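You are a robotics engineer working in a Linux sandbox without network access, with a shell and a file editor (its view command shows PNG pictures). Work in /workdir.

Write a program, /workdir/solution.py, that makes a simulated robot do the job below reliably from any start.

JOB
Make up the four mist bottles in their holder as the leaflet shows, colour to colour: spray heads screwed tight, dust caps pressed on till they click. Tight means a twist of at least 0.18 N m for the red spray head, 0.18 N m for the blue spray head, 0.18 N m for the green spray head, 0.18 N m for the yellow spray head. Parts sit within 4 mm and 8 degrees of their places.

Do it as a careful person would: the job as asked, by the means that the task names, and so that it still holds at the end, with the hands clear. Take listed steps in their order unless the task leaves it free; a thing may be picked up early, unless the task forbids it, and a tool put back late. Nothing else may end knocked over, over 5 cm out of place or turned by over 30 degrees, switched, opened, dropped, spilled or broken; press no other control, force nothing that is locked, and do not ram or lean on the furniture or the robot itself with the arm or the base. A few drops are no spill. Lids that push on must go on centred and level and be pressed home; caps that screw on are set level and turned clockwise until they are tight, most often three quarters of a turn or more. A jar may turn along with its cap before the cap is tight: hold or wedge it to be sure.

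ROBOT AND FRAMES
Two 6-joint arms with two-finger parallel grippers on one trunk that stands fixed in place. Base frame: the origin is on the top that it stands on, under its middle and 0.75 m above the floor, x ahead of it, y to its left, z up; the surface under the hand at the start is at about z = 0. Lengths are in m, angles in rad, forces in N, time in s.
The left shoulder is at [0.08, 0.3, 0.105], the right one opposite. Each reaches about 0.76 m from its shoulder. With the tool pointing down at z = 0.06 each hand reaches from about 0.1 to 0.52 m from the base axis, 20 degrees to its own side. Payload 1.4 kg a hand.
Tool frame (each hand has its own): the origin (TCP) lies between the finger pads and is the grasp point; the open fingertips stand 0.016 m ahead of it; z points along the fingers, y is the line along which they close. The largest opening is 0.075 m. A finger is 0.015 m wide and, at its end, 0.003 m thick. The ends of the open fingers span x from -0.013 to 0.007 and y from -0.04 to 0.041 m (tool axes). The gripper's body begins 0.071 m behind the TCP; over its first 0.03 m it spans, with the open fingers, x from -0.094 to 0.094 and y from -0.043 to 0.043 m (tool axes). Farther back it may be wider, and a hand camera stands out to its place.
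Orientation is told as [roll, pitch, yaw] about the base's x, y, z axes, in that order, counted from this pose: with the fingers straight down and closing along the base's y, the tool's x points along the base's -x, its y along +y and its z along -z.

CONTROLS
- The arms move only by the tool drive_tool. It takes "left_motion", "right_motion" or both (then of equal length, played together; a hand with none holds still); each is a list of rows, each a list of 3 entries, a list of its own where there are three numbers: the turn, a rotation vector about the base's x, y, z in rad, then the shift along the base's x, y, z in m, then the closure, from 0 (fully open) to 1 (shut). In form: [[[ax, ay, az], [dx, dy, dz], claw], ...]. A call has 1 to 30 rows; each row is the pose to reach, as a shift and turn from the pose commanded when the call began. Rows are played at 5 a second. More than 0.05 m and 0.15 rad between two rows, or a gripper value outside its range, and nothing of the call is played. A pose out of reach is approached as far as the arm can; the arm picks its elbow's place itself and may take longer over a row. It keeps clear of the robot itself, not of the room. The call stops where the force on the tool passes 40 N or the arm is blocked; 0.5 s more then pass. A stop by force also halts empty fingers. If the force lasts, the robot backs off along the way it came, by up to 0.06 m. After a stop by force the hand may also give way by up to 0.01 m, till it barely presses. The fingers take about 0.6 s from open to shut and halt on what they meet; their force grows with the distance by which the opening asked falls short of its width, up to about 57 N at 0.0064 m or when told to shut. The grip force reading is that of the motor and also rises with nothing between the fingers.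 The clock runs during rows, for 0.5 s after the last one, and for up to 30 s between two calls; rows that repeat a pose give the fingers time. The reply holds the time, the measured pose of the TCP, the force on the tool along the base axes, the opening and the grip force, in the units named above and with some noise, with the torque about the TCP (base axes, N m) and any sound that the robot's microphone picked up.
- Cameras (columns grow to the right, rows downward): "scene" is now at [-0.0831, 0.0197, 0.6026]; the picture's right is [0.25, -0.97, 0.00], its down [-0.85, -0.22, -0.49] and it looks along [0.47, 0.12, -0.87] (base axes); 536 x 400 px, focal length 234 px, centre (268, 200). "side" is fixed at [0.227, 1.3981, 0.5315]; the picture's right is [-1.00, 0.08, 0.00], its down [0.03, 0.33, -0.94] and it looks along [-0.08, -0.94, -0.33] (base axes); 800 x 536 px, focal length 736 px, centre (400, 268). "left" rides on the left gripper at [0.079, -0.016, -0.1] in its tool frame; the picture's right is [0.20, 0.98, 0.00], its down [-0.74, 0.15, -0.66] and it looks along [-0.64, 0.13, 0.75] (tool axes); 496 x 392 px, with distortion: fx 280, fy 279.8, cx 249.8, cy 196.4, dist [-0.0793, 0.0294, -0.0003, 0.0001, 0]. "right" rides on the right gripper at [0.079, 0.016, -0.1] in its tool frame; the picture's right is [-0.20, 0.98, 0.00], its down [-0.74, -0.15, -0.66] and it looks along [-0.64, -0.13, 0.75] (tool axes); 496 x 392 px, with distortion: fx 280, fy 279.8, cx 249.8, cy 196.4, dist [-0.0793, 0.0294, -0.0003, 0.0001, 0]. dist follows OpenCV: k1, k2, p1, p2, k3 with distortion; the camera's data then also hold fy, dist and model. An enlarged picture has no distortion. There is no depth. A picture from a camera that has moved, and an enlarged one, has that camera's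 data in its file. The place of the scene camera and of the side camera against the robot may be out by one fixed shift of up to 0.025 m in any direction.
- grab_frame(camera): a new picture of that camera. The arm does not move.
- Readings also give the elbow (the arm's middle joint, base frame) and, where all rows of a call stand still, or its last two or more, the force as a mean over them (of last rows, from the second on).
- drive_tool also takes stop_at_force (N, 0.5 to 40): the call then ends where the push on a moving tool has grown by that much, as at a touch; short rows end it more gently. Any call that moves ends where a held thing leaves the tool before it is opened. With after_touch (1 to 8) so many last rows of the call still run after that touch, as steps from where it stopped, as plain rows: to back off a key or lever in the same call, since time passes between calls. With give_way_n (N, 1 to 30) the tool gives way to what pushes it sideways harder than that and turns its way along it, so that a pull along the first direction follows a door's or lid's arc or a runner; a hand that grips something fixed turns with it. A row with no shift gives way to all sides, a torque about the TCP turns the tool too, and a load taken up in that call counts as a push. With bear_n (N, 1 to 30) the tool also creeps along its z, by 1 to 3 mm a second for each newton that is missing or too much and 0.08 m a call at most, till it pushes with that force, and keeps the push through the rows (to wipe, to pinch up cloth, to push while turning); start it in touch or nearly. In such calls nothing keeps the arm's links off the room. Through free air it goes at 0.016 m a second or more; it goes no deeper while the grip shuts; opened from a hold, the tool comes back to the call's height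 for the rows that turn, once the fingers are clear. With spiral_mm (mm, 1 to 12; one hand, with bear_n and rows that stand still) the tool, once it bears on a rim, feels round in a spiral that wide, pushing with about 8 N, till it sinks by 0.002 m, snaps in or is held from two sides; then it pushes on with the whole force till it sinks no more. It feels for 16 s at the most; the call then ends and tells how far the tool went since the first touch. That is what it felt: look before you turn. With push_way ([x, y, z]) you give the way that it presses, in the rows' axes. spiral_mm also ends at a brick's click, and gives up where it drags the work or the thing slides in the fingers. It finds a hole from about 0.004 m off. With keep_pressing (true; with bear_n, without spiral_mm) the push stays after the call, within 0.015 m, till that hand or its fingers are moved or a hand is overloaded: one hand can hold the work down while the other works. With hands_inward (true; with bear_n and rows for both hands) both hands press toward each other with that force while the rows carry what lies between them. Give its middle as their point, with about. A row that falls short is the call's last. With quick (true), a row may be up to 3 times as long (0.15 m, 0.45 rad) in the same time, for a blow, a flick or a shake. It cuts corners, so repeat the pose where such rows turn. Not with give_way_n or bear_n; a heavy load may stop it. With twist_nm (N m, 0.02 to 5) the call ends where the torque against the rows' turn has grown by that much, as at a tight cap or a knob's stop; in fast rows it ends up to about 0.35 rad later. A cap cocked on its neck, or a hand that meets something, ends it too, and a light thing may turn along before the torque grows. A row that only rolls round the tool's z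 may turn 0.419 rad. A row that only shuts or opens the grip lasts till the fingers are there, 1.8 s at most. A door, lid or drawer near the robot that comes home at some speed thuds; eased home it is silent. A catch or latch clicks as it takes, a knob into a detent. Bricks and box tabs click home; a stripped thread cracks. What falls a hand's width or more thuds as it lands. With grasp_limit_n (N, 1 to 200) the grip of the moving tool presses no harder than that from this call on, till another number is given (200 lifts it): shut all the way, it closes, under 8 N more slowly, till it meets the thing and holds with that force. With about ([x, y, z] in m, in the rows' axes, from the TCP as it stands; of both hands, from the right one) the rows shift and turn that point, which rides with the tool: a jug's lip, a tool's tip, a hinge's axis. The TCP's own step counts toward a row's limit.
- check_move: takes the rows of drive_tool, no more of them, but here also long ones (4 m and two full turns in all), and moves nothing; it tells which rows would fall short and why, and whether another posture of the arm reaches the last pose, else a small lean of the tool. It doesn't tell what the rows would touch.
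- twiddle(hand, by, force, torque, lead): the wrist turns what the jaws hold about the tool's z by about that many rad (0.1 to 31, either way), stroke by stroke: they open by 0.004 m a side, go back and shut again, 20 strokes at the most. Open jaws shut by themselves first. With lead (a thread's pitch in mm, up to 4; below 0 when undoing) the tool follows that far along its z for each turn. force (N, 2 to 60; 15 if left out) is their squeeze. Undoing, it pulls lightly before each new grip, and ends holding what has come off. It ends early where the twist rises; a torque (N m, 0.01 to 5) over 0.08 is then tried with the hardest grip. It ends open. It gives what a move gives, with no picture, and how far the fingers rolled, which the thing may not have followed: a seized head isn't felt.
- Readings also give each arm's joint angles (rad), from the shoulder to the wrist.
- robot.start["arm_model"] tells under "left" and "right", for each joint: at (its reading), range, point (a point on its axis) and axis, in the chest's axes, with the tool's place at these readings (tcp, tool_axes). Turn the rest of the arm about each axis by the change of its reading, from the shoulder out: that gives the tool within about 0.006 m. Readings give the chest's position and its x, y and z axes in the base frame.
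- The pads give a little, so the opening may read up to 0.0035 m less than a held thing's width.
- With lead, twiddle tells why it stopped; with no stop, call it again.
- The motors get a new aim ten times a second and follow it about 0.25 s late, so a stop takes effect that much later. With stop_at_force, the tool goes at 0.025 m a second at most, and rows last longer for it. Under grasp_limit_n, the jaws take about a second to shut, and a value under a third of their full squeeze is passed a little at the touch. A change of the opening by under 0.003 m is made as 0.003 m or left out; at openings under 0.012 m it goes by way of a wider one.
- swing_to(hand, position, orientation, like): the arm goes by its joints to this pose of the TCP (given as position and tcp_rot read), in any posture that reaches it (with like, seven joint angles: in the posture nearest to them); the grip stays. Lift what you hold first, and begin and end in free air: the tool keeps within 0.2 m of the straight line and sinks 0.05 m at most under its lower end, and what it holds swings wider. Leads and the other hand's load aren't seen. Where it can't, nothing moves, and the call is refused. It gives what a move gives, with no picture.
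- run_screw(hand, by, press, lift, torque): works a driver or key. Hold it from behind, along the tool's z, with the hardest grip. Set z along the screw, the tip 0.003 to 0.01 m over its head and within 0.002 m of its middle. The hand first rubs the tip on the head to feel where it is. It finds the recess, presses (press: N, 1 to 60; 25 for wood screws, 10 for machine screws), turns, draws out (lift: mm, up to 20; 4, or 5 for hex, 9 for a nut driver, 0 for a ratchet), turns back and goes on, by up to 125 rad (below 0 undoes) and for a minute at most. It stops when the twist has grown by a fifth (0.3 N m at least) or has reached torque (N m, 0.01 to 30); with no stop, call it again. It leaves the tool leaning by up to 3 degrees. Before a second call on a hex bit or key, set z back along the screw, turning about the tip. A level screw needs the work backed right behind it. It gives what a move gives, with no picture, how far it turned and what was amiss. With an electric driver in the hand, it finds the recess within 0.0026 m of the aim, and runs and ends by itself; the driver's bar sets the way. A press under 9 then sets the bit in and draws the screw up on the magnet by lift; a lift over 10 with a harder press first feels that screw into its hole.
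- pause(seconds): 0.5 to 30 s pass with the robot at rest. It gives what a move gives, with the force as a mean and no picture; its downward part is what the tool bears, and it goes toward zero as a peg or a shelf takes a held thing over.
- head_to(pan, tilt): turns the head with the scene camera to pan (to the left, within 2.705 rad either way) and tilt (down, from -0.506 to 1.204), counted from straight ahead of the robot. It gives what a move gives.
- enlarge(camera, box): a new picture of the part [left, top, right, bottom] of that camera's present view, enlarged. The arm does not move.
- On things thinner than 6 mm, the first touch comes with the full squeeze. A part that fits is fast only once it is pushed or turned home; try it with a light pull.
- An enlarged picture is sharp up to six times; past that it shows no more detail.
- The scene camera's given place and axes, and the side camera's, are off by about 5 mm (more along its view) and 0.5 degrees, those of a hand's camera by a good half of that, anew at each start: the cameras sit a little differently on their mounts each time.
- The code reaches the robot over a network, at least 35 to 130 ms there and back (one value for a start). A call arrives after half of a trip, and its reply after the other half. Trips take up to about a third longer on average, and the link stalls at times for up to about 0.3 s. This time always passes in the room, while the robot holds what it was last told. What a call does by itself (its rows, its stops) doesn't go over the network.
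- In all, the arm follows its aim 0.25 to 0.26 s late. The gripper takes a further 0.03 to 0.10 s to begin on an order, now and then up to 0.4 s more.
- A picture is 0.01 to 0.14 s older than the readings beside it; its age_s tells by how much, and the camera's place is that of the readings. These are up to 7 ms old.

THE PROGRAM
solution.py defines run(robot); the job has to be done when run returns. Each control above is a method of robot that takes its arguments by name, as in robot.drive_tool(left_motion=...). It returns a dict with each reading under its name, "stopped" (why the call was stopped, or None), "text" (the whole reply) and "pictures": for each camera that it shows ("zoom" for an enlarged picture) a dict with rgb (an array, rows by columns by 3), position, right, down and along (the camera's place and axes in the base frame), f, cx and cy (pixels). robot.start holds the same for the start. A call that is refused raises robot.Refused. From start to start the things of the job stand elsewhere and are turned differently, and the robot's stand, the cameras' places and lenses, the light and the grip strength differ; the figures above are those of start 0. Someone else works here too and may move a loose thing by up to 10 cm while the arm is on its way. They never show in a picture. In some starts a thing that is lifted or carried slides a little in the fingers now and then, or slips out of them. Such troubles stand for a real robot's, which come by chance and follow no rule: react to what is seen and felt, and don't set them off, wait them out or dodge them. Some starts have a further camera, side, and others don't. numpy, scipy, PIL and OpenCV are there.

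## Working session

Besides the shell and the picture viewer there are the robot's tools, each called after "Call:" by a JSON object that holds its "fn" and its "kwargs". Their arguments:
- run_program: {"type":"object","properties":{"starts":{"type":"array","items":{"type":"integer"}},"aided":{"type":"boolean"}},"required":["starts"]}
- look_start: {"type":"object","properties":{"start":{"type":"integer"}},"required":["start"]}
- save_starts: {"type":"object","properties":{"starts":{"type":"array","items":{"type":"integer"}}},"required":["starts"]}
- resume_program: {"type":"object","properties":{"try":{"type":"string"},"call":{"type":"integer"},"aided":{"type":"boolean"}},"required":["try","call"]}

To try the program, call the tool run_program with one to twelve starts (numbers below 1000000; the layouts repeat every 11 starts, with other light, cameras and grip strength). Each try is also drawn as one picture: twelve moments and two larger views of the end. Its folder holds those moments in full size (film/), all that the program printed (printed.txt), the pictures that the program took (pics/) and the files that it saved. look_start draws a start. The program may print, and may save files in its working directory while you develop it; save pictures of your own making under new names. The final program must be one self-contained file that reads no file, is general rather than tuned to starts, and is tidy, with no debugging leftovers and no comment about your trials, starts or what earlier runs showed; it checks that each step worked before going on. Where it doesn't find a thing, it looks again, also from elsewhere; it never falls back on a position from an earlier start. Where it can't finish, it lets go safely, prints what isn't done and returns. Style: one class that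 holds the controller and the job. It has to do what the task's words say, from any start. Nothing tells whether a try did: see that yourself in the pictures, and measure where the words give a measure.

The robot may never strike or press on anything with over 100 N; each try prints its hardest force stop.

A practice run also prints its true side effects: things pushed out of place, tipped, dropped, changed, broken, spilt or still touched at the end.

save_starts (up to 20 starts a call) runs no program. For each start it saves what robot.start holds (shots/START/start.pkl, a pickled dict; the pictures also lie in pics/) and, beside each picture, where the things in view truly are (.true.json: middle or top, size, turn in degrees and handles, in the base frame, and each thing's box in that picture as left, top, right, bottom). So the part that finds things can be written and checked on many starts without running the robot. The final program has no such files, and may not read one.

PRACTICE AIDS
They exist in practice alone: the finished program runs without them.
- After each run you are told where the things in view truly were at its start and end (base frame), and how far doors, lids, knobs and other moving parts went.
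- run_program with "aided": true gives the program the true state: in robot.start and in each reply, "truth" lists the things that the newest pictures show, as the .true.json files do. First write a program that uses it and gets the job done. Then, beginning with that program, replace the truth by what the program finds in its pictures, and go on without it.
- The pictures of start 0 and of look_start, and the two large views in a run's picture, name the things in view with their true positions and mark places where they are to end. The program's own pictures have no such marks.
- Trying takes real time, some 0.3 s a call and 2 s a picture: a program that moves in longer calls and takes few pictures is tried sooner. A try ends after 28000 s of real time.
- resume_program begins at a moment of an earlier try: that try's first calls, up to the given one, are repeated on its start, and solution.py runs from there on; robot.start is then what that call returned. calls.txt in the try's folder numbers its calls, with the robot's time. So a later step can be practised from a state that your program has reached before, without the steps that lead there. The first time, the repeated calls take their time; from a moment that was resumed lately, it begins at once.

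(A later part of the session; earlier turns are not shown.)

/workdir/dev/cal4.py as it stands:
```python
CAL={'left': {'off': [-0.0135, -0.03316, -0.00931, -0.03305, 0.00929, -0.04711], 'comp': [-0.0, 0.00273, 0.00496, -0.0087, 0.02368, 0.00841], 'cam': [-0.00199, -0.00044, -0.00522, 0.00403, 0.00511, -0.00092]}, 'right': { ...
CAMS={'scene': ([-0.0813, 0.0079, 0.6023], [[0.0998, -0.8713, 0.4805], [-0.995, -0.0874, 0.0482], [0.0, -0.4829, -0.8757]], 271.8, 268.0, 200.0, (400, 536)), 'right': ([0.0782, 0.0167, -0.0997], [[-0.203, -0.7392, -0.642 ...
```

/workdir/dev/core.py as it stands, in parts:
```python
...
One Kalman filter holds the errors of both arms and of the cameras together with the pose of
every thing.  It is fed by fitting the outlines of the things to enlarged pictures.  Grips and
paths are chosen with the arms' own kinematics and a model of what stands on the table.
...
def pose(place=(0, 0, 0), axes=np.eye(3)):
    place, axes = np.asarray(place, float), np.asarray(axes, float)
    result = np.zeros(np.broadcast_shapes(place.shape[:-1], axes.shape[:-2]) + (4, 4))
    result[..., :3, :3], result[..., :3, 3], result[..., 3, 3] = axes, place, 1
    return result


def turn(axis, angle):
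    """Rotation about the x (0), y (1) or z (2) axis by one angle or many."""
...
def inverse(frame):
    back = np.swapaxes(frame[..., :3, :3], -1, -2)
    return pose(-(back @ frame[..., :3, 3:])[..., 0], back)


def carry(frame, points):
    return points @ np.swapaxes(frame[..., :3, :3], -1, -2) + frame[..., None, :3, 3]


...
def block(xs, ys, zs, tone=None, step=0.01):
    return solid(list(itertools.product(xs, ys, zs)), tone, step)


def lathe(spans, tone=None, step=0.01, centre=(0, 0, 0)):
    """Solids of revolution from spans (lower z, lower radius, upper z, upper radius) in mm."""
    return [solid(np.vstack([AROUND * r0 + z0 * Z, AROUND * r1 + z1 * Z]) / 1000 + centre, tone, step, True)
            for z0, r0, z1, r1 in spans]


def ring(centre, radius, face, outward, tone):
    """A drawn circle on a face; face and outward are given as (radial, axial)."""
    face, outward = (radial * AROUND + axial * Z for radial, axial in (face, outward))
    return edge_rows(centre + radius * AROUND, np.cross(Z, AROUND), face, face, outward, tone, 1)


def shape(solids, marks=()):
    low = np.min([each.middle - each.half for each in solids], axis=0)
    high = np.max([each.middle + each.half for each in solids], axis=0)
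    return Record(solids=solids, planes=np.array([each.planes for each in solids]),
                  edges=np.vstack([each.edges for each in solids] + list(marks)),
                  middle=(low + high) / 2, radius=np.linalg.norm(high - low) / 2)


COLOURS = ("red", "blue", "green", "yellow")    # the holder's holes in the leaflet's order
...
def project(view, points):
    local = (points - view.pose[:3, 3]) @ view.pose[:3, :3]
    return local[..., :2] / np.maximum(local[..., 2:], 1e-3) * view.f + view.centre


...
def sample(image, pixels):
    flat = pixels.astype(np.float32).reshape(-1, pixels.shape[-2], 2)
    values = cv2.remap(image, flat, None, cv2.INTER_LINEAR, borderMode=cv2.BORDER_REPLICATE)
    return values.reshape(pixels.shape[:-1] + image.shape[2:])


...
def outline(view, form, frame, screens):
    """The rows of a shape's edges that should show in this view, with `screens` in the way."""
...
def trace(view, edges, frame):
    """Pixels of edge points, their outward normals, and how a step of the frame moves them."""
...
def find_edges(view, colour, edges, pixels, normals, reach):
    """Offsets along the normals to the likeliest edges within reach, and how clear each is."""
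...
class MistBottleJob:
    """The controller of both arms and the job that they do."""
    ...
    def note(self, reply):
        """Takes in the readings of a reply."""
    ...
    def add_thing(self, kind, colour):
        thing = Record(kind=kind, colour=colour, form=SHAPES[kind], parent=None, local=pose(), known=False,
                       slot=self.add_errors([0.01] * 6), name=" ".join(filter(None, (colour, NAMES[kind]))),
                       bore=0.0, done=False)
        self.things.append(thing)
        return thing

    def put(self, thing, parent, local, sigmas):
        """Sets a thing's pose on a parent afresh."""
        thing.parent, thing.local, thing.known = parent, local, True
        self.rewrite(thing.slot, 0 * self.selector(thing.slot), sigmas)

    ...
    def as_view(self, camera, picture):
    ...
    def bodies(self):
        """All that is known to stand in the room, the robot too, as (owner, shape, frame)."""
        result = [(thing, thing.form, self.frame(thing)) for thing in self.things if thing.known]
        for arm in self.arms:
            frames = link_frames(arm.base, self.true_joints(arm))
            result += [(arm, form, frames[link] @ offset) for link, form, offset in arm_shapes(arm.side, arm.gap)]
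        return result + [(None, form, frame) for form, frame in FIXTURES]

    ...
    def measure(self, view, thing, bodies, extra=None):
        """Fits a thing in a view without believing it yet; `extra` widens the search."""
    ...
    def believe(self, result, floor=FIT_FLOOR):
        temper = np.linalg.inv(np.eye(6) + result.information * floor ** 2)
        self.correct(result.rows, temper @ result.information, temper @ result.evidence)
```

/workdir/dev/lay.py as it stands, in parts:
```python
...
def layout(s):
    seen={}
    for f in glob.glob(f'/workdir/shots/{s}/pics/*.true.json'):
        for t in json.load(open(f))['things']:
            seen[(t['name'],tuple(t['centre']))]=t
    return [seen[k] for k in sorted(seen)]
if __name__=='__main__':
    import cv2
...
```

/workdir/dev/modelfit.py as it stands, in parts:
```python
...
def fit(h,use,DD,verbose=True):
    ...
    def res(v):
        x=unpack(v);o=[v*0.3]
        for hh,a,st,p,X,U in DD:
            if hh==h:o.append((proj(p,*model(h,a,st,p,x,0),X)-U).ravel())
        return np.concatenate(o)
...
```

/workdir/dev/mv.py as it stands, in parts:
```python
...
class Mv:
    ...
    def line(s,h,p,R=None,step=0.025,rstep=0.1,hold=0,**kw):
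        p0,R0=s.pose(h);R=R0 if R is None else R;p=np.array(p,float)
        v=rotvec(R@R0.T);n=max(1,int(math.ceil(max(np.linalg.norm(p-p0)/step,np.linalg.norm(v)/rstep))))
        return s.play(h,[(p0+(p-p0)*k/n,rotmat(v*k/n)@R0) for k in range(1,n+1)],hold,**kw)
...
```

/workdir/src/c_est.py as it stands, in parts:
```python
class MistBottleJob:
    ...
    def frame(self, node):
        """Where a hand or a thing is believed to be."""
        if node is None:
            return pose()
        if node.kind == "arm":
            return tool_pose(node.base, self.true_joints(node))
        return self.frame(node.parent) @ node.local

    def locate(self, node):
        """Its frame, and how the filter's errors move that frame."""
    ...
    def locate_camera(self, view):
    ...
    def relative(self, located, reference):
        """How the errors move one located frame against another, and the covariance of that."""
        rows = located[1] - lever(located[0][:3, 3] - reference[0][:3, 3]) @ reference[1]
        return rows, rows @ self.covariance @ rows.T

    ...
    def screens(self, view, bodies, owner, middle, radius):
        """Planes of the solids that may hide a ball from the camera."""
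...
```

```bash
cd /workdir/dev; cat > tools.py <<'E'
import pickle, numpy as np, cv2, math, json, glob, time
from types import SimpleNamespace as NS
import core as C
from core import *
np.set_printoptions(precision=3,suppress=True,linewidth=180)
LEN={'bottle':.135,'tube':.132,'head':.044,'cap':.030,'holder':.039}
def kindof(t):
    n=t['name']
    for k in ('holder','bottle','tube','head','cap'):
        if k in n: return k,(n.split()[0] if n.split()[0] in COLOURS else None)
def tframe(t):
    k,_=kindof(t);return pose(t['centre'])@turn(2,math.radians(t['yaw']))@turn(0,math.radians(t['tilt']))@pose((0,0,-LEN[k]/2))
def start(s): return pickle.load(open(f'/workdir/shots/{s}/start.pkl','rb'))
def draw(view,results,scale=1,img=None):
    im=np.clip(view.rgb,0,255).astype(np.uint8).copy()
    if scale!=1: im=cv2.resize(im,None,fx=scale,fy=scale,interpolation=cv2.INTER_CUBIC)
    for name,r in results:
        if r is None: continue
        px=(r.pixels if hasattr(r,'pixels') else project(view,carry(r.frame,r.edges[:,:3])))
        for p,g in zip((px+0.5)*scale-0.5,r.good):
            cv2.circle(im,(int(round(p[0]*4)),int(round(p[1]*4))),4,(0,255,0) if g>.5 else (255,0,255),-1,cv2.LINE_AA,2)
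        p=px.mean(0)*scale;cv2.putText(im,f'{name} {r.quality:.2f}',(int(p[0])+8,int(p[1])),0,.38,(0,255,255),1)
    return im
def sheet(ims,n,path='/tmp/a.png',w=None,h=None):
    w=w or max(i.shape[1] for i in ims);h=h or max(i.shape[0] for i in ims);o=[]
    for im in ims:
        c=np.zeros((h,w,3),np.uint8);a=im[:h,max(0,(im.shape[1]-w)//2):][:,:w];c[:a.shape[0],:a.shape[1]]=a;o.append(c)
    while len(o)%n:o.append(o[0]*0)
    cv2.imwrite(path,np.vstack([np.hstack(o[k:k+n]) for k in range(0,len(o),n)])[...,::-1])
def undist(p):
    if 'dist' not in p or p['dist'] is None: return p
    K=np.array([[p['f'],0,p['cx']-.5],[0,p['fy'],p['cy']-.5],[0,0,1]]);K2=K.copy();K2[1,1]=p['f']
    return dict(p,rgb=cv2.undistort(p['rgb'],K,np.array(p['dist']),None,K2))
def rackframe(L):
    T=np.array([t['centre'] for t in L if 'tube' in t['name']]);c=T.mean(0);d=np.linalg.svd((T-c)[:,:2])[2][0]
    return pose((c[0],c[1],0))@turn(2,math.atan2(d[1],d[0]))
def fromtruth(job,L,sig=(.0005,.0005,.0003,.005,.005,.01)):
    out={}
    for t in L:
        k,c=kindof(t);th=job.add_thing(k,c);job.put(th,None,tframe(t),sig);th.truth=tframe(t)
    th=job.add_thing('rack',None);job.put(th,None,rackframe(L),sig);th.truth=th.local.copy()
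E
cat > t1.py <<'E'
from tools import *
from lay import layout
import sys
def go(s,show=()):
    V=pickle.load(open(f'/workdir/runs/022_start{s}/views.pkl','rb'))
    st=dict(V[0][2]);st['pictures']={'scene':V[7][3],'left':V[43][3],'right':V[71][3]}
    job=MistBottleJob(NS(start=st));fromtruth(job,layout(s%11));ims=[];R=[]
    for i,(cam,tag,st,p,_) in enumerate(V):
        if tag=='fingers':continue
        job.note(st);v=job.as_view(cam,undist(p));B=job.bodies();res=[];t0=time.time()
        for th in sorted(job.things,key=lambda t:['head','cap','holder','bottle','rack','tube'].index(t.kind)):
            r=job.measure(v,th,B)
            if r:
                r.pixels=project(v,carry(r.frame,r.edges[:,:3]));res.append((th.kind[:2],r))
                if r.quality>.5 and r.surprise<30: job.believe(r);R.append((cam,tag,th,r))
        print(i,cam,tag,f'{time.time()-t0:.2f}',' '.join(f'{n}:{r.quality:.2f}/{r.surprise:.0f}' for n,r in res))
        if i in show: ims.append(draw(v,res))
    print(job.errors[job.scene_slot]*1e3)
    for a in job.arms:
        for k in('offsets','sag','mount'):print(a.name,k,job.errors[getattr(a,k)]*1e3,np.sqrt(np.diag(job.covariance))[getattr(a,k)]*1e3)
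    if ims:sheet(ims,4,w=496)
    return job,R
if __name__=='__main__': go(int(sys.argv[1]),(7,8,9,11,21,22,23,42,49,50,51,52))
E
python t1.py 32
```

```text
0 scene wide 0.41 he:0.94/1 he:0.95/2 he:0.92/3 he:0.93/2 ca:0.95/1 ca:0.97/1 ca:0.96/0 ho:0.77/0 bo:0.67/2 bo:0.66/1 bo:0.72/1 bo:0.70/0 ra:0.60/0 tu:0.83/1 tu:0.73/1 tu:0.85/0 tu:0.82/1
1 scene tile 0.03 
2 scene tile 0.03 
3 scene tile 0.22 ho:0.60/1 bo:0.65/2 bo:0.70/3 bo:0.67/2 bo:0.68/0
4 scene tile 0.18 he:0.94/3 he:0.92/0 ca:0.96/0 ca:0.88/1 ho:0.62/1 ra:0.66/0
5 scene tile 0.09 ho:0.63/0 bo:0.68/1
6 scene tile 0.19 he:0.95/1 he:0.89/0 ca:0.99/1 ho:0.63/1 ra:0.56/0 tu:0.82/4 tu:0.91/4 tu:0.95/1 tu:0.84/3
7 scene wide 0.33 he:0.92/1 he:0.94/1 he:0.92/0 he:0.93/1 ca:0.94/0 ca:0.95/0 ca:0.97/0 ho:0.77/0 bo:0.63/1 bo:0.72/0 bo:0.68/0 bo:0.67/0 ra:0.59/0 tu:0.77/1 tu:0.96/0 tu:0.88/0 tu:0.83/0
8 scene tile 0.16 ho:0.68/1 bo:0.59/0 bo:0.62/2 bo:0.64/2 bo:0.64/1
9 scene tile 0.09 he:0.94/0 ca:0.94/1 ho:0.61/1
10 scene tile 0.19 he:0.92/1 ca:0.98/0 ho:0.67/0 bo:0.63/1 bo:0.66/0 ra:0.58/14 tu:1.00/0 tu:0.96/1
11 scene tile 0.27 he:0.89/2 he:0.93/1 he:0.90/0 he:0.94/0 ca:0.96/0 ca:0.98/0 ca:0.95/0 ho:0.67/1 ra:0.52/1 tu:0.86/0 tu:0.96/2 tu:0.92/1 tu:0.93/3
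12 scene tile 0.05 he:0.89/0
13 scene tile 0.07 he:0.89/1 he:0.89/1
14 scene wide 0.27 he:0.93/0 he:0.94/0 he:0.92/0 he:0.95/1 ca:0.97/1 ca:0.97/0 ca:0.97/0 ho:0.71/1 bo:0.60/0 ra:0.66/0 tu:0.98/1 tu:0.78/0 tu:0.97/0 tu:0.85/0
15 scene tile 0.05 he:0.99/0
16 scene tile 0.25 he:0.99/0 he:0.96/2 ca:0.88/0 ca:0.98/1 ho:0.60/3 bo:0.65/7 ra:0.61/1 tu:0.99/0 tu:0.80/1 tu:0.85/1 tu:0.95/1
17 scene tile 0.05 he:0.95/0
18 scene tile 0.22 he:0.92/0 he:0.92/0 he:0.94/0 ca:0.98/0 ra:0.69/0 tu:0.86/0 tu:0.81/0 tu:0.82/1 tu:0.84/1
19 scene tile 0.03 
20 scene tile 0.03 
21 left cal 0.25 bo:0.36/1 bo:0.65/4 bo:0.53/0 bo:0.58/18
22 left cal 0.16 ho:0.55/4 bo:0.45/0 bo:0.57/3 bo:0.67/2 bo:0.47/1
23 left cal 0.15 ho:0.62/1 bo:0.58/4 bo:0.57/1 bo:0.66/8 bo:0.55/1
24 left cal 0.12 bo:0.57/3 bo:0.54/3
25 left cal 0.27 he:0.87/4 he:0.81/9 he:0.77/10 ca:0.15/0 ra:0.61/1 tu:0.75/6 tu:0.84/8 tu:0.87/11 tu:0.82/9
26 left cal 0.17 bo:0.44/4 bo:0.53/3 bo:0.50/2 bo:0.71/12
27 left cal 0.20 bo:0.36/1 bo:0.60/2 bo:0.50/0 bo:0.44/7
28 left cal 0.21 ho:0.73/1 bo:0.46/8 bo:0.52/12 bo:0.51/2 bo:0.50/0
29 left cal 0.19 bo:0.53/1 bo:0.53/2 bo:0.52/14 bo:0.33/10
30 left cal 0.17 bo:0.51/12 bo:0.42/1 bo:0.52/1
31 left cal 0.17 bo:0.59/5 bo:0.54/0 bo:0.49/0
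32 left cal 0.22 ho:0.70/7 bo:0.53/5 bo:0.59/2 bo:0.52/0 bo:0.59/3
33 left cal 0.20 ho:0.65/10 bo:0.59/0 bo:0.57/0 bo:0.53/0 bo:0.55/4
34 left cal 0.21 ho:0.22/8 bo:0.22/2 bo:0.34/22 bo:0.39/18 bo:0.39/42
35 left cal 0.15 bo:0.54/0 bo:0.59/0 bo:0.54/0 bo:0.91/0
36 left cal 0.18 ho:0.79/1 bo:0.52/4 bo:0.59/1 bo:0.58/0 bo:0.61/0
37 left cal 0.19 ho:0.69/3 bo:0.42/21 bo:0.51/18 bo:0.45/1 bo:0.59/2
38 left cal 0.21 ho:0.38/1 bo:0.58/5 bo:0.57/0 bo:0.57/1 bo:0.75/0
39 left cal 0.19 bo:0.49/3 bo:0.68/1 bo:0.61/1 bo:0.50/5
40 left cal 0.17 bo:0.57/7 bo:0.52/4 bo:0.58/3 bo:0.48/1
41 left cal 0.20 ho:0.54/3 bo:0.56/2 bo:0.53/1 bo:0.51/1 bo:0.58/0
42 left cal 0.30 he:0.75/5 he:0.77/24 he:0.92/11 ca:0.92/25 ca:0.93/2 ca:0.93/16 ho:0.40/1 ra:0.53/2 tu:0.92/5 tu:0.89/6 tu:0.96/5 tu:0.97/5
49 right cal 0.27 ho:0.30/2 bo:0.29/5 bo:0.57/1 bo:0.23/13 bo:0.25/1
50 right cal 0.24 ho:0.22/10 bo:0.40/0 bo:0.52/24 bo:0.28/5 bo:0.46/14 ra:0.20/0 tu:0.42/14
51 right cal 0.19 ho:0.07/0 bo:0.24/5 bo:0.48/11 bo:0.39/2 bo:0.32/3
52 right cal 0.23 ho:0.15/9 bo:0.34/0 bo:0.34/5 bo:0.32/9 bo:0.39/6
53 right cal 0.22 ca:0.06/5 ho:0.21/4 bo:0.25/3 bo:0.55/15 bo:0.49/12 ra:0.71/19 tu:0.96/66
54 right cal 0.33 he:0.85/13 he:0.81/14 he:0.95/2 he:0.93/14 ca:0.85/5 ca:0.95/6 ca:0.95/13 ho:0.60/7 bo:0.53/6 ra:0.41/1 tu:0.99/7 tu:0.99/6 tu:0.51/4 tu:1.00/3
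55 right cal 0.25 ho:0.51/4 bo:0.65/15 bo:0.72/10 bo:0.69/1 bo:0.62/2 ra:0.96/29 tu:0.62/12 tu:0.75/57
56 right cal 0.23 ho:0.54/3 bo:0.64/5 bo:0.68/4 bo:0.69/0 bo:0.63/1 ra:0.66/2 tu:0.86/53
57 right cal 0.22 bo:0.67/12 bo:0.59/1 bo:0.50/1 bo:0.43/2
58 right cal 0.19 bo:0.64/3 bo:0.56/1 bo:0.51/1 bo:0.45/1
59 right cal 0.19 bo:0.59/6 bo:0.50/0 bo:0.52/7 bo:0.39/2
60 right cal 0.19 bo:0.64/4 bo:0.48/0 bo:0.66/1 bo:0.48/1
61 right cal 0.25 ho:0.53/4 bo:0.57/1 bo:0.48/1 bo:0.58/0 bo:0.41/0 ra:0.37/4 tu:0.87/23
62 right cal 0.20 ho:0.65/2 bo:0.74/1 bo:0.61/1 bo:0.67/1 bo:0.58/1
63 right cal 0.26 ho:0.58/25 bo:0.54/29 bo:0.54/4 bo:0.67/5 bo:0.60/1 ra:0.17/3 tu:0.94/5
64 right cal 0.31 he:0.93/1 ca:0.95/1 ho:0.64/8 bo:0.56/15 bo:0.59/4 bo:0.62/1 bo:0.54/2 ra:0.48/17 tu:0.88/28 tu:0.63/13
65 right cal 0.29 he:0.95/3 ho:0.70/11 bo:0.59/1 bo:0.55/1 bo:0.72/1 bo:0.59/1 ra:0.73/39 tu:0.93/2 tu:0.94/4
66 right cal 0.22 ho:0.80/13 bo:0.69/3 bo:0.56/1 bo:0.67/1 bo:0.60/3 tu:0.88/25
67 right cal 0.26 ho:0.71/2 bo:0.63/2 bo:0.52/2 bo:0.72/0 bo:0.55/1 ra:0.51/11 tu:0.97/14
68 right cal 0.24 ho:0.70/2 bo:0.68/3 bo:0.57/1 bo:0.54/1 bo:0.59/1
69 right cal 0.21 ho:0.66/4 bo:0.68/1 bo:0.63/3 bo:0.80/2 bo:0.57/3
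70 right cal 0.21 ho:0.67/4 bo:0.49/3 bo:0.51/2 bo:0.67/2 bo:0.55/3
[  8.232 -10.151  -8.618  -0.609  -1.439   8.437 -11.806   6.407   2.75 ]
left offsets [  0.442 -19.074 -35.598 -16.811 -17.492 -13.171] [1.576 2.35  7.956 3.736 1.732 5.03 ]
left sag [ 0.     1.4    6.002 -3.924 18.901  6.116] [0.01  0.402 1.416 2.83  4.518 9.849]
left mount [ 1.884  2.247  1.363 -2.385  1.485 -1.462] [0.68  0.444 0.504 1.201 3.181 3.631]
right offsets [ 17.68  -26.559 -27.38  -21.918  27.744   1.087] [1.972 2.038 6.853 4.686 2.499 4.955]
right sag [ 0.     5.6    4.576  1.323 22.967  0.676] [0.01  0.412 1.197 3.797 6.202 9.859]
right mount [ 2.947 -0.027  2.593  2.185  0.593 -3.611] [0.65  0.367 0.534 1.218 3.223 3.627]
```

View /tmp/a.png

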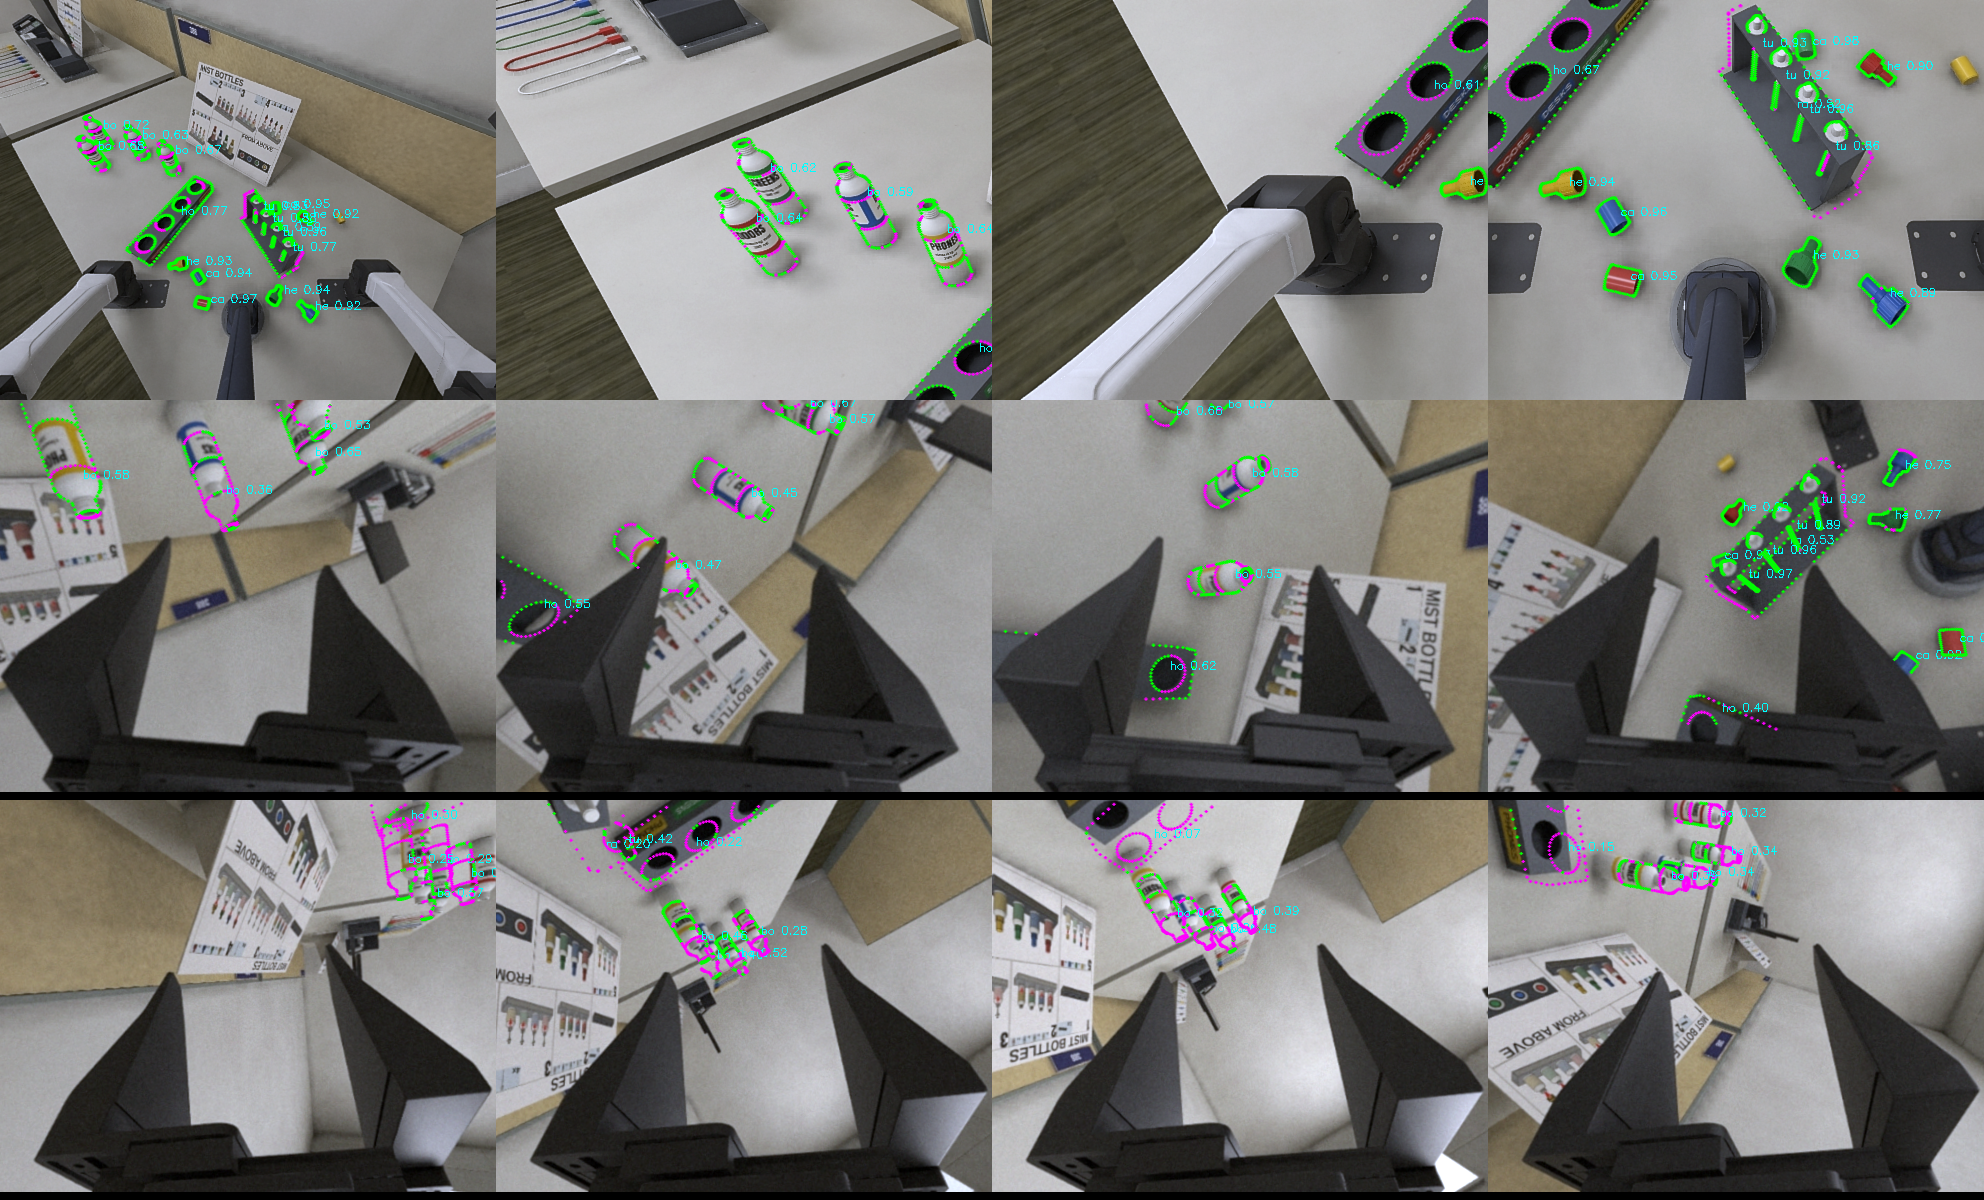

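```bash
cd /workdir/dev; cat > t2.py <<'E'
from tools import *
from lay import layout
def L(r): return pickle.load(open(f'/workdir/runs/{r}_start4/views.pkl','rb'))
st=start(4);job=MistBottleJob(NS(start=st));fromtruth(job,layout(4))
V=L('006');ims=[]
def unwrap(v,F,r=.0233,z0=-.005,z1=.145,k=6000):
    eye=inverse(F)[:3]@v.pose[:,3];a=math.atan2(eye[1],eye[0]);zs=np.arange(z1,z0,-1/k);ph=a+np.linspace(-1,1,120)
    P=np.stack(np.broadcast_arrays(r*np.cos(ph)[None],r*np.sin(ph)[None],zs[:,None]),-1)
    im=sample(v.rgb,project(v,carry(F,P.reshape(-1,3))).reshape(P.shape[:2]+(2,))).clip(0,255).astype(np.uint8)
    for z in range(0,141,10):
        y=int((z1-z/1000)*k);cv2.line(im,(0,y),(12,y),(0,255,255));cv2.putText(im,str(z),(14,y+4),0,.35,(0,255,255))
    return im
U=[]
for i in (18,19,20,21):
    cam,tag,s,p,_=V[i];v=job.as_view('side' if p['f']>3000 else 'scene',p)
    th=[t for t in job.things if t.name==tag][0];F=job.frame(th)
    form=shape(SHAPES['bottle'].solids)
    r=fit(v,form,th.colour,F,np.diag(np.square([.012,.012,.012,.01,.01,.01])),np.zeros((0,34,4)))
    ims.append(draw(v,[('b',r)],1));U.append(unwrap(v,r.frame));print(r.step*1e3)
sheet(ims,2);sheet(U,4,'/tmp/b.png')
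E
python t2.py; python -c "
import cv2,numpy as np
a=cv2.imread('/tmp/a.png');b=cv2.imread('/tmp/b.png');o=np.zeros((max(len(a),len(b)),a.shape[1]+b.shape[1],3),np.uint8);o[:len(a),:a.shape[1]]=a;o[:len(b),a.shape[1]:]=b;cv2.imwrite('/tmp/a.png',o)"
```

```text
[-9.36  -2.12  15.893  0.761  2.736 -0.255]
[-12.761   4.63    1.945  20.402  -9.368   1.007]
[-9.696 -2.775 16.351 -3.638  0.632  1.707]
[-16.024   2.064   7.729  13.469 -12.625   1.032]
```

View /tmp/a.png

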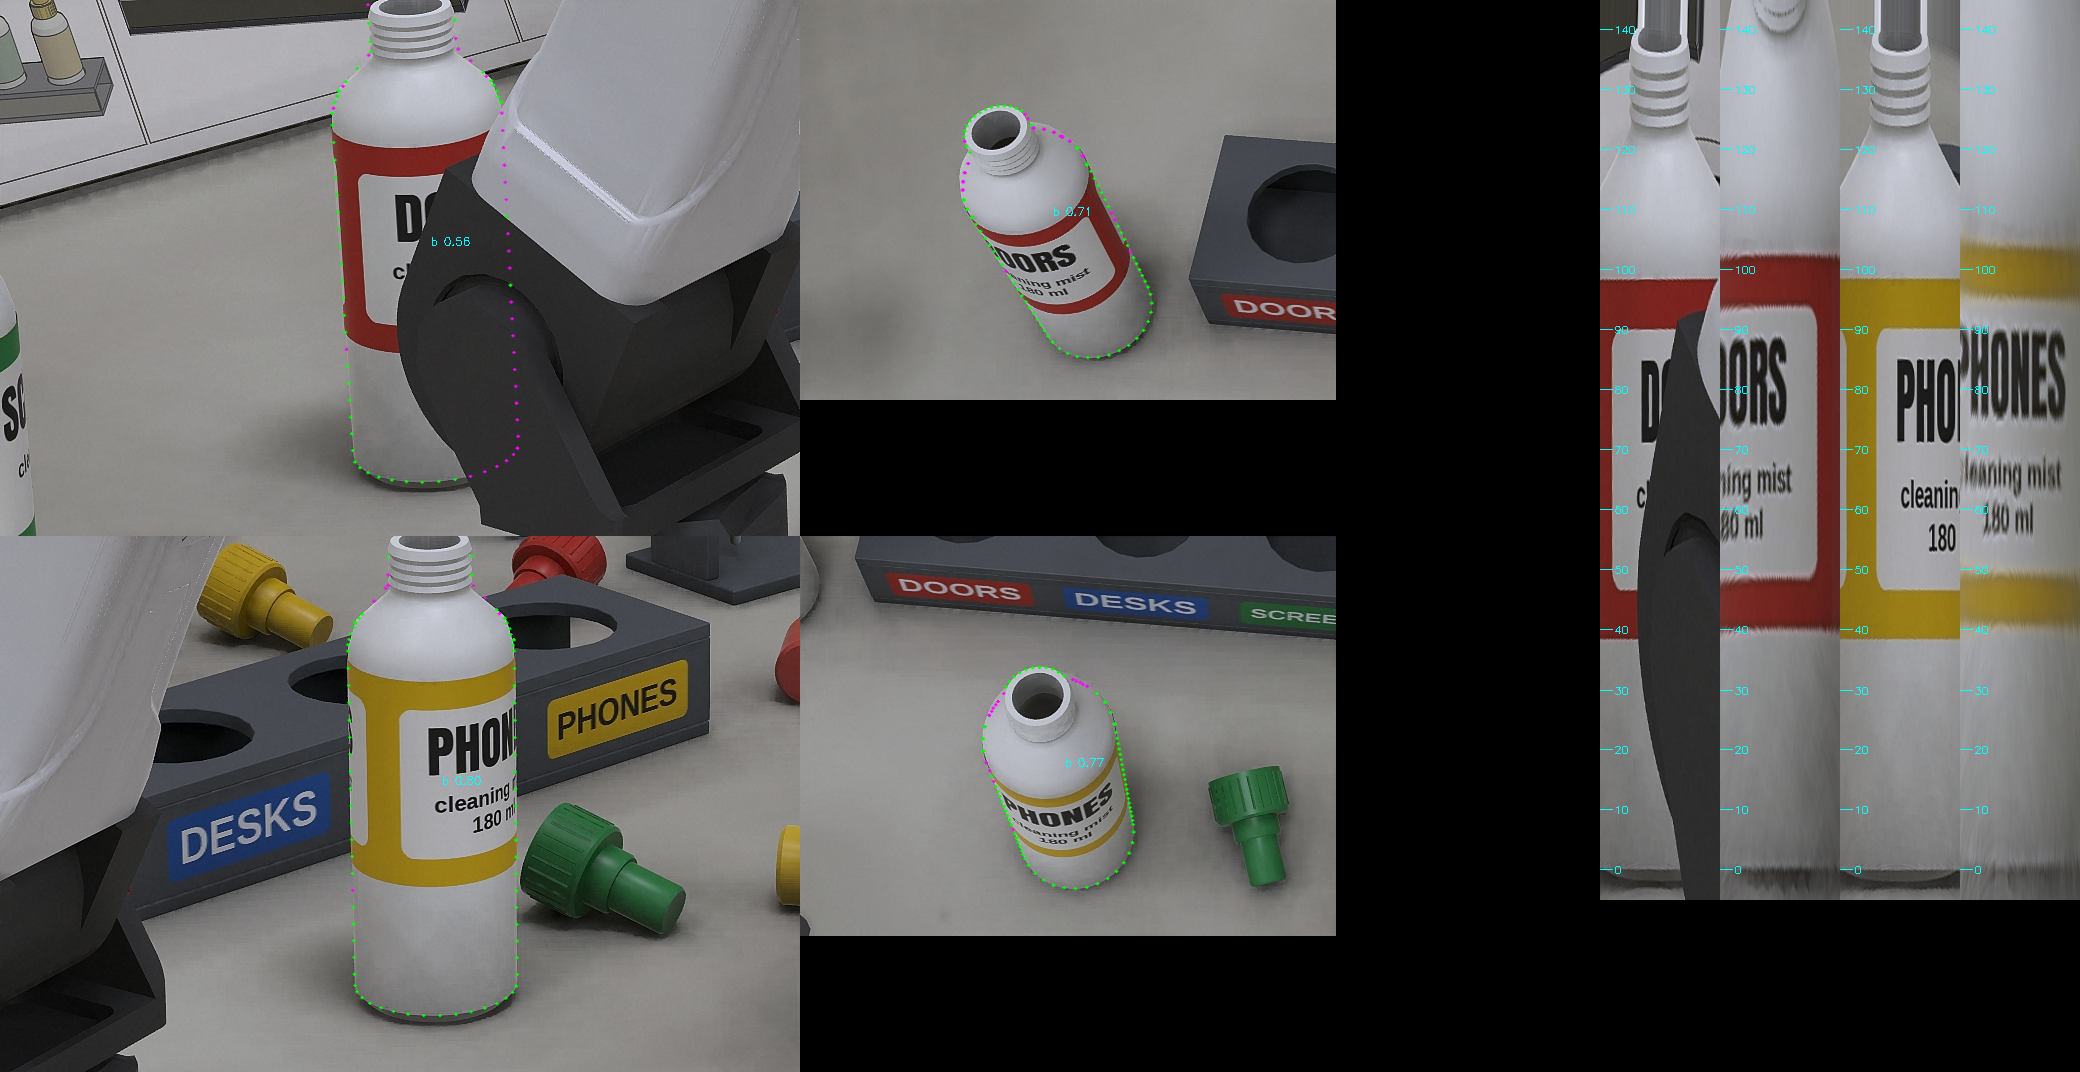

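```bash
cd /workdir/dev; cat > shapecal.py <<'E'
from tools import *
from lay import layout
from scipy.spatial import cKDTree
from cal4 import CAL
import sys
NONE=np.zeros((0,34,4))
def bottle(p):
    r,c,z1,z2,r2,z3,r3,rn,l0,l1,rm,rl,zn=p
    return shape(lathe([(0,r-c,c,r),(c,r,z1,r),(z1,r,z2,r2),(z2,r2,z3,r3),(zn,rn,135,rn)],PLAIN,0.005),
        [ring(l1/1000*Z,rl/1000,(1,0),(0,1),TINT),ring(l0/1000*Z,rl/1000,(1,0),(0,-1),TINT),ring(0.135*Z,rm/1000,(0,1),(1,0),DARK)])
def head(p):
    r,z1,c,r2,z2,r3,r4,H=p
    return shape(lathe([(0,r,z1-c,r),(z1-c,r,z1,r-c),(z1,r2,z2,r2),(z2,r3,H,r4)],TINT,0.0025))
def cap(p):
    r,r1,c,H=p
    return shape(lathe([(0,r,H-c,r1),(H-c,r1,H,r1-c)],TINT,0.0025))
def tube(p):
    r,z1,r1,z2,r2,r3,z3,z4,rf,rs,H=p
    return shape(lathe([(0,r,z1,r)],PLAIN,0.005)+lathe([(z1,r1,z2,r2),(z2,r2,z3,r3),(z3,rf,z4,rf),(z4,rs,H,rs)],PLAIN,0.003))
def holder(p):
    a,b,h,r=np.array(p)/1000
    return shape([block((-a,a),(-b,b),(0,h),DARK)],[ring(hole+h*Z,r,(0,1),(1,0),DARK) for hole in HOLES])
def rack(p):
    a,b,h,a2,b2,z1,z2,a3,b3=np.array(p)/1000
    return shape([block((-a,a),(-b,b),(0,h),DARK),block((-a2,a2),(-b2,b2),(z1,z2),DARK)]+[block((a3*e,a2*e),(-b3,b3),(0,z1),DARK) for e in(-1,1)])
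FN={'bottle':(bottle,[23.1,2,104,109,21,120,11,11.6,40.3,100.3,9,23.3,121],[.2,1,2,2,1,1,1,.5,1,1,.5,.2,1]),
 'head':(head,[14.8,18,.7,9,25.5,6.8,6.8,44],[.2,1,.5,.5,1,.5,.5,.2]),'cap':(cap,[11.7,11.7,.7,30],[.1,.2,.5,.2]),
 'tube':(tube,[2,102,2.5,110,7,8,116,118,10.5,4.5,132],[.3,2,1,2,1,1,1,1,.1,.4,.2]),'holder':(holder,[156,36,39,26],[.3,.3,.3,1]),
 'rack':(rack,[104,30,5,102,16,122,127,96,16],[5,3,2,5,3,2,1,5,3])}
def gather():
    D=[]
    for run in('006','009','011','015','016','017','019','020'):
        for i,(cam,tag,s,p,T) in enumerate(pickle.load(open(f'/workdir/runs/{run}_start4/views.pkl','rb'))):
            if T is None or tag.startswith(('gap','grip')):continue
            if run=='006':T=[t for t in layout(4)]
            if cam in('left','right') or 1:
                job=MistBottleJob(NS(start=start(4)));job.note(s)
                for a in job.arms: job.errors[a.offsets]=CAL[a.name]['off'];job.errors[a.sag]=CAL[a.name]['comp'];job.errors[a.mount]=CAL[a.name]['cam'][3:]+CAL[a.name]['cam'][:3]
                job.errors[job.scene_slot][:3]=(.011,0,-.012);job.covariance*=0.02 if cam in('left','right') else .1
                for t in T:
                    k,c=kindof(t);th=job.add_thing(k,c);job.put(th,None,tframe(t),[.002]*3+[.02]*3)
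                th=job.add_thing('rack',None);job.put(th,None,rackframe(layout(4)),[.001]*3+[.01]*3)
                if cam=='side':job.errors[job.scene_slot][:3]=(.0095,.002,-.015)
                v=job.as_view(cam,undist(p));B=job.bodies()
                for th in job.things:
                    F=job.frame(th);mid=F[:3]@np.r_[th.form.middle,1];d=(mid-v.pose[:3,3])@v.pose[:3,2]
                    if d<0.05 or v.f/d<(1500 if th.kind not in('rack','holder') else 900) :continue
                    doubt=job.relative(job.locate(th),job.locate_camera(v))[1];S=job.screens(v,B,th,mid,th.form.radius)
                    if len(outline(v,th.form,F,S))>30: D.append(NS(v=v,kind=th.kind,colour=th.colour,F=F,doubt=doubt,S=S,tag=f'{run}/{i}'))
    return D
def calib(kind,D,it=4):
    fn,p0,sg=FN[kind];p0=np.array(p0,float);sg=np.array(sg,float);p=p0.copy();D=[d for d in D if d.kind==kind]
    for n in range(it):
        form=fn(p);key=lambda e:np.c_[e[:,:3],abs(e[:,3:6])*.001,e[:,15:17]]
        dX=[]
        for j in range(len(p)):
            q=p.copy();q[j]+=.003;e=fn(q).edges;idx=cKDTree(key(e)).query(key(form.edges))[1];d=(e[idx,:3]-form.edges[:,:3])/.003;d[np.linalg.norm(d,axis=1)>.003]=0;dX.append(d)
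        dX=np.array(dX);tree=cKDTree(key(form.edges));A=np.diag(1/sg**2);b=(p0-p)/sg**2;out=[]
        for d in D:
            r=fit(d.v,form,d.colour,d.F,d.doubt,d.S)
            if r is None or r.quality<.45:continue
            px,nr,pull=trace(d.v,r.edges,r.frame);off,cl=find_edges(d.v,d.colour,r.edges,px,nr,np.full(len(px),2+r.scale*.0012*.7**n))
            idx=tree.query(key(r.edges))[1];Jp=np.einsum('jnk,nk->nj',dX[:,idx]@r.frame[:3,:3].T,pull[:,:3])
            noise=math.hypot(.45,.00012*r.scale);w=cl/(1+(off/(noise*(2+3*.6**n)))**2)**2/noise**2*min(1,60/len(px))
            J=np.c_[pull,r.edges[:,16]==0,Jp];M=(J.T*w)@J;g=(J.T*w)@off;M[:6,:6]+=np.linalg.inv(d.doubt);M[6,6]+=1/.3**2
            K=np.linalg.solve(M[:7,:7],M[:7,7:]).T;A+=M[7:,7:]-K@M[:7,7:];b+=g[7:]-K@g[:7];out.append((d,r))
        p=p+np.linalg.solve(A,b);print(kind,len(out),len(D),np.mean([r.quality for d,r in out]).round(3),p.round(2))
    print('   sd',np.sqrt(np.diag(np.linalg.inv(A))).round(2))
    return out
if __name__=='__main__':
    D=gather();ims=[]
    for k in sys.argv[1:]:
        out=calib(k,D,5);out.sort(key=lambda x:-x[1].scale*len(x[1].edges)**.5)
        ims+=[draw(d.v,[(d.tag,r)]) for d,r in out[:12//len(sys.argv[1:])]]
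    sheet(ims,4,w=496,h=400)
E
time python shapecal.py bottle head cap
```

```text
bottle 24 28 0.763 [ 23.04   1.96 104.21 109.67  21.14 120.43  10.36  11.27  40.78 101.     8.62  23.26 121.44]
bottle 25 28 0.791 [ 23.02   2.38 104.13 110.17  21.07 120.72  10.23  11.09  41.35 101.53   8.47  23.2  121.81]
bottle 25 28 0.814 [ 23.02   2.59 103.93 110.31  21.14 120.83  10.29  10.98  41.61 101.79   8.43  23.2  121.86]
bottle 25 28 0.821 [ 23.     2.89 103.9  110.43  21.12 120.97  10.33  10.89  41.92 101.95   8.4   23.18 121.82]
bottle 25 28 0.826 [ 22.99   3.   103.84 110.46  21.11 121.01  10.33  10.85  42.02 102.     8.39  23.18 121.66]
   sd [0.04 0.16 0.14 0.1  0.06 0.19 0.23 0.05 0.12 0.08 0.03 0.06 0.22]
head 25 28 0.741 [14.92 17.5   0.96  9.19 25.26  7.47  7.18 43.6 ]
head 26 28 0.816 [15.   17.28  1.09  9.28 25.13  7.53  7.34 43.48]
head 26 28 0.828 [15.01 17.27  1.21  9.29 25.1   7.51  7.39 43.44]
head 26 28 0.835 [15.02 17.29  1.3   9.29 25.08  7.52  7.4  43.42]
head 26 28 0.829 [15.02 17.36  1.39  9.28 25.07  7.51  7.41 43.42]
   sd [0.04 0.1  0.1  0.04 0.07 0.04 0.04 0.09]
cap 6 11 0.831 [11.72 11.54  0.71 30.02]
cap 6 11 0.84 [11.72 11.48  0.68 30.04]
cap 6 11 0.841 [11.71 11.48  0.66 30.03]
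cap 6 11 0.841 [11.71 11.49  0.66 30.04]
cap 6 11 0.839 [11.71 11.5   0.66 30.05]
   sd [0.06 0.07 0.1  0.13]
real	0m33.865s
user	0m37.217s
sys	0m0.883s
```

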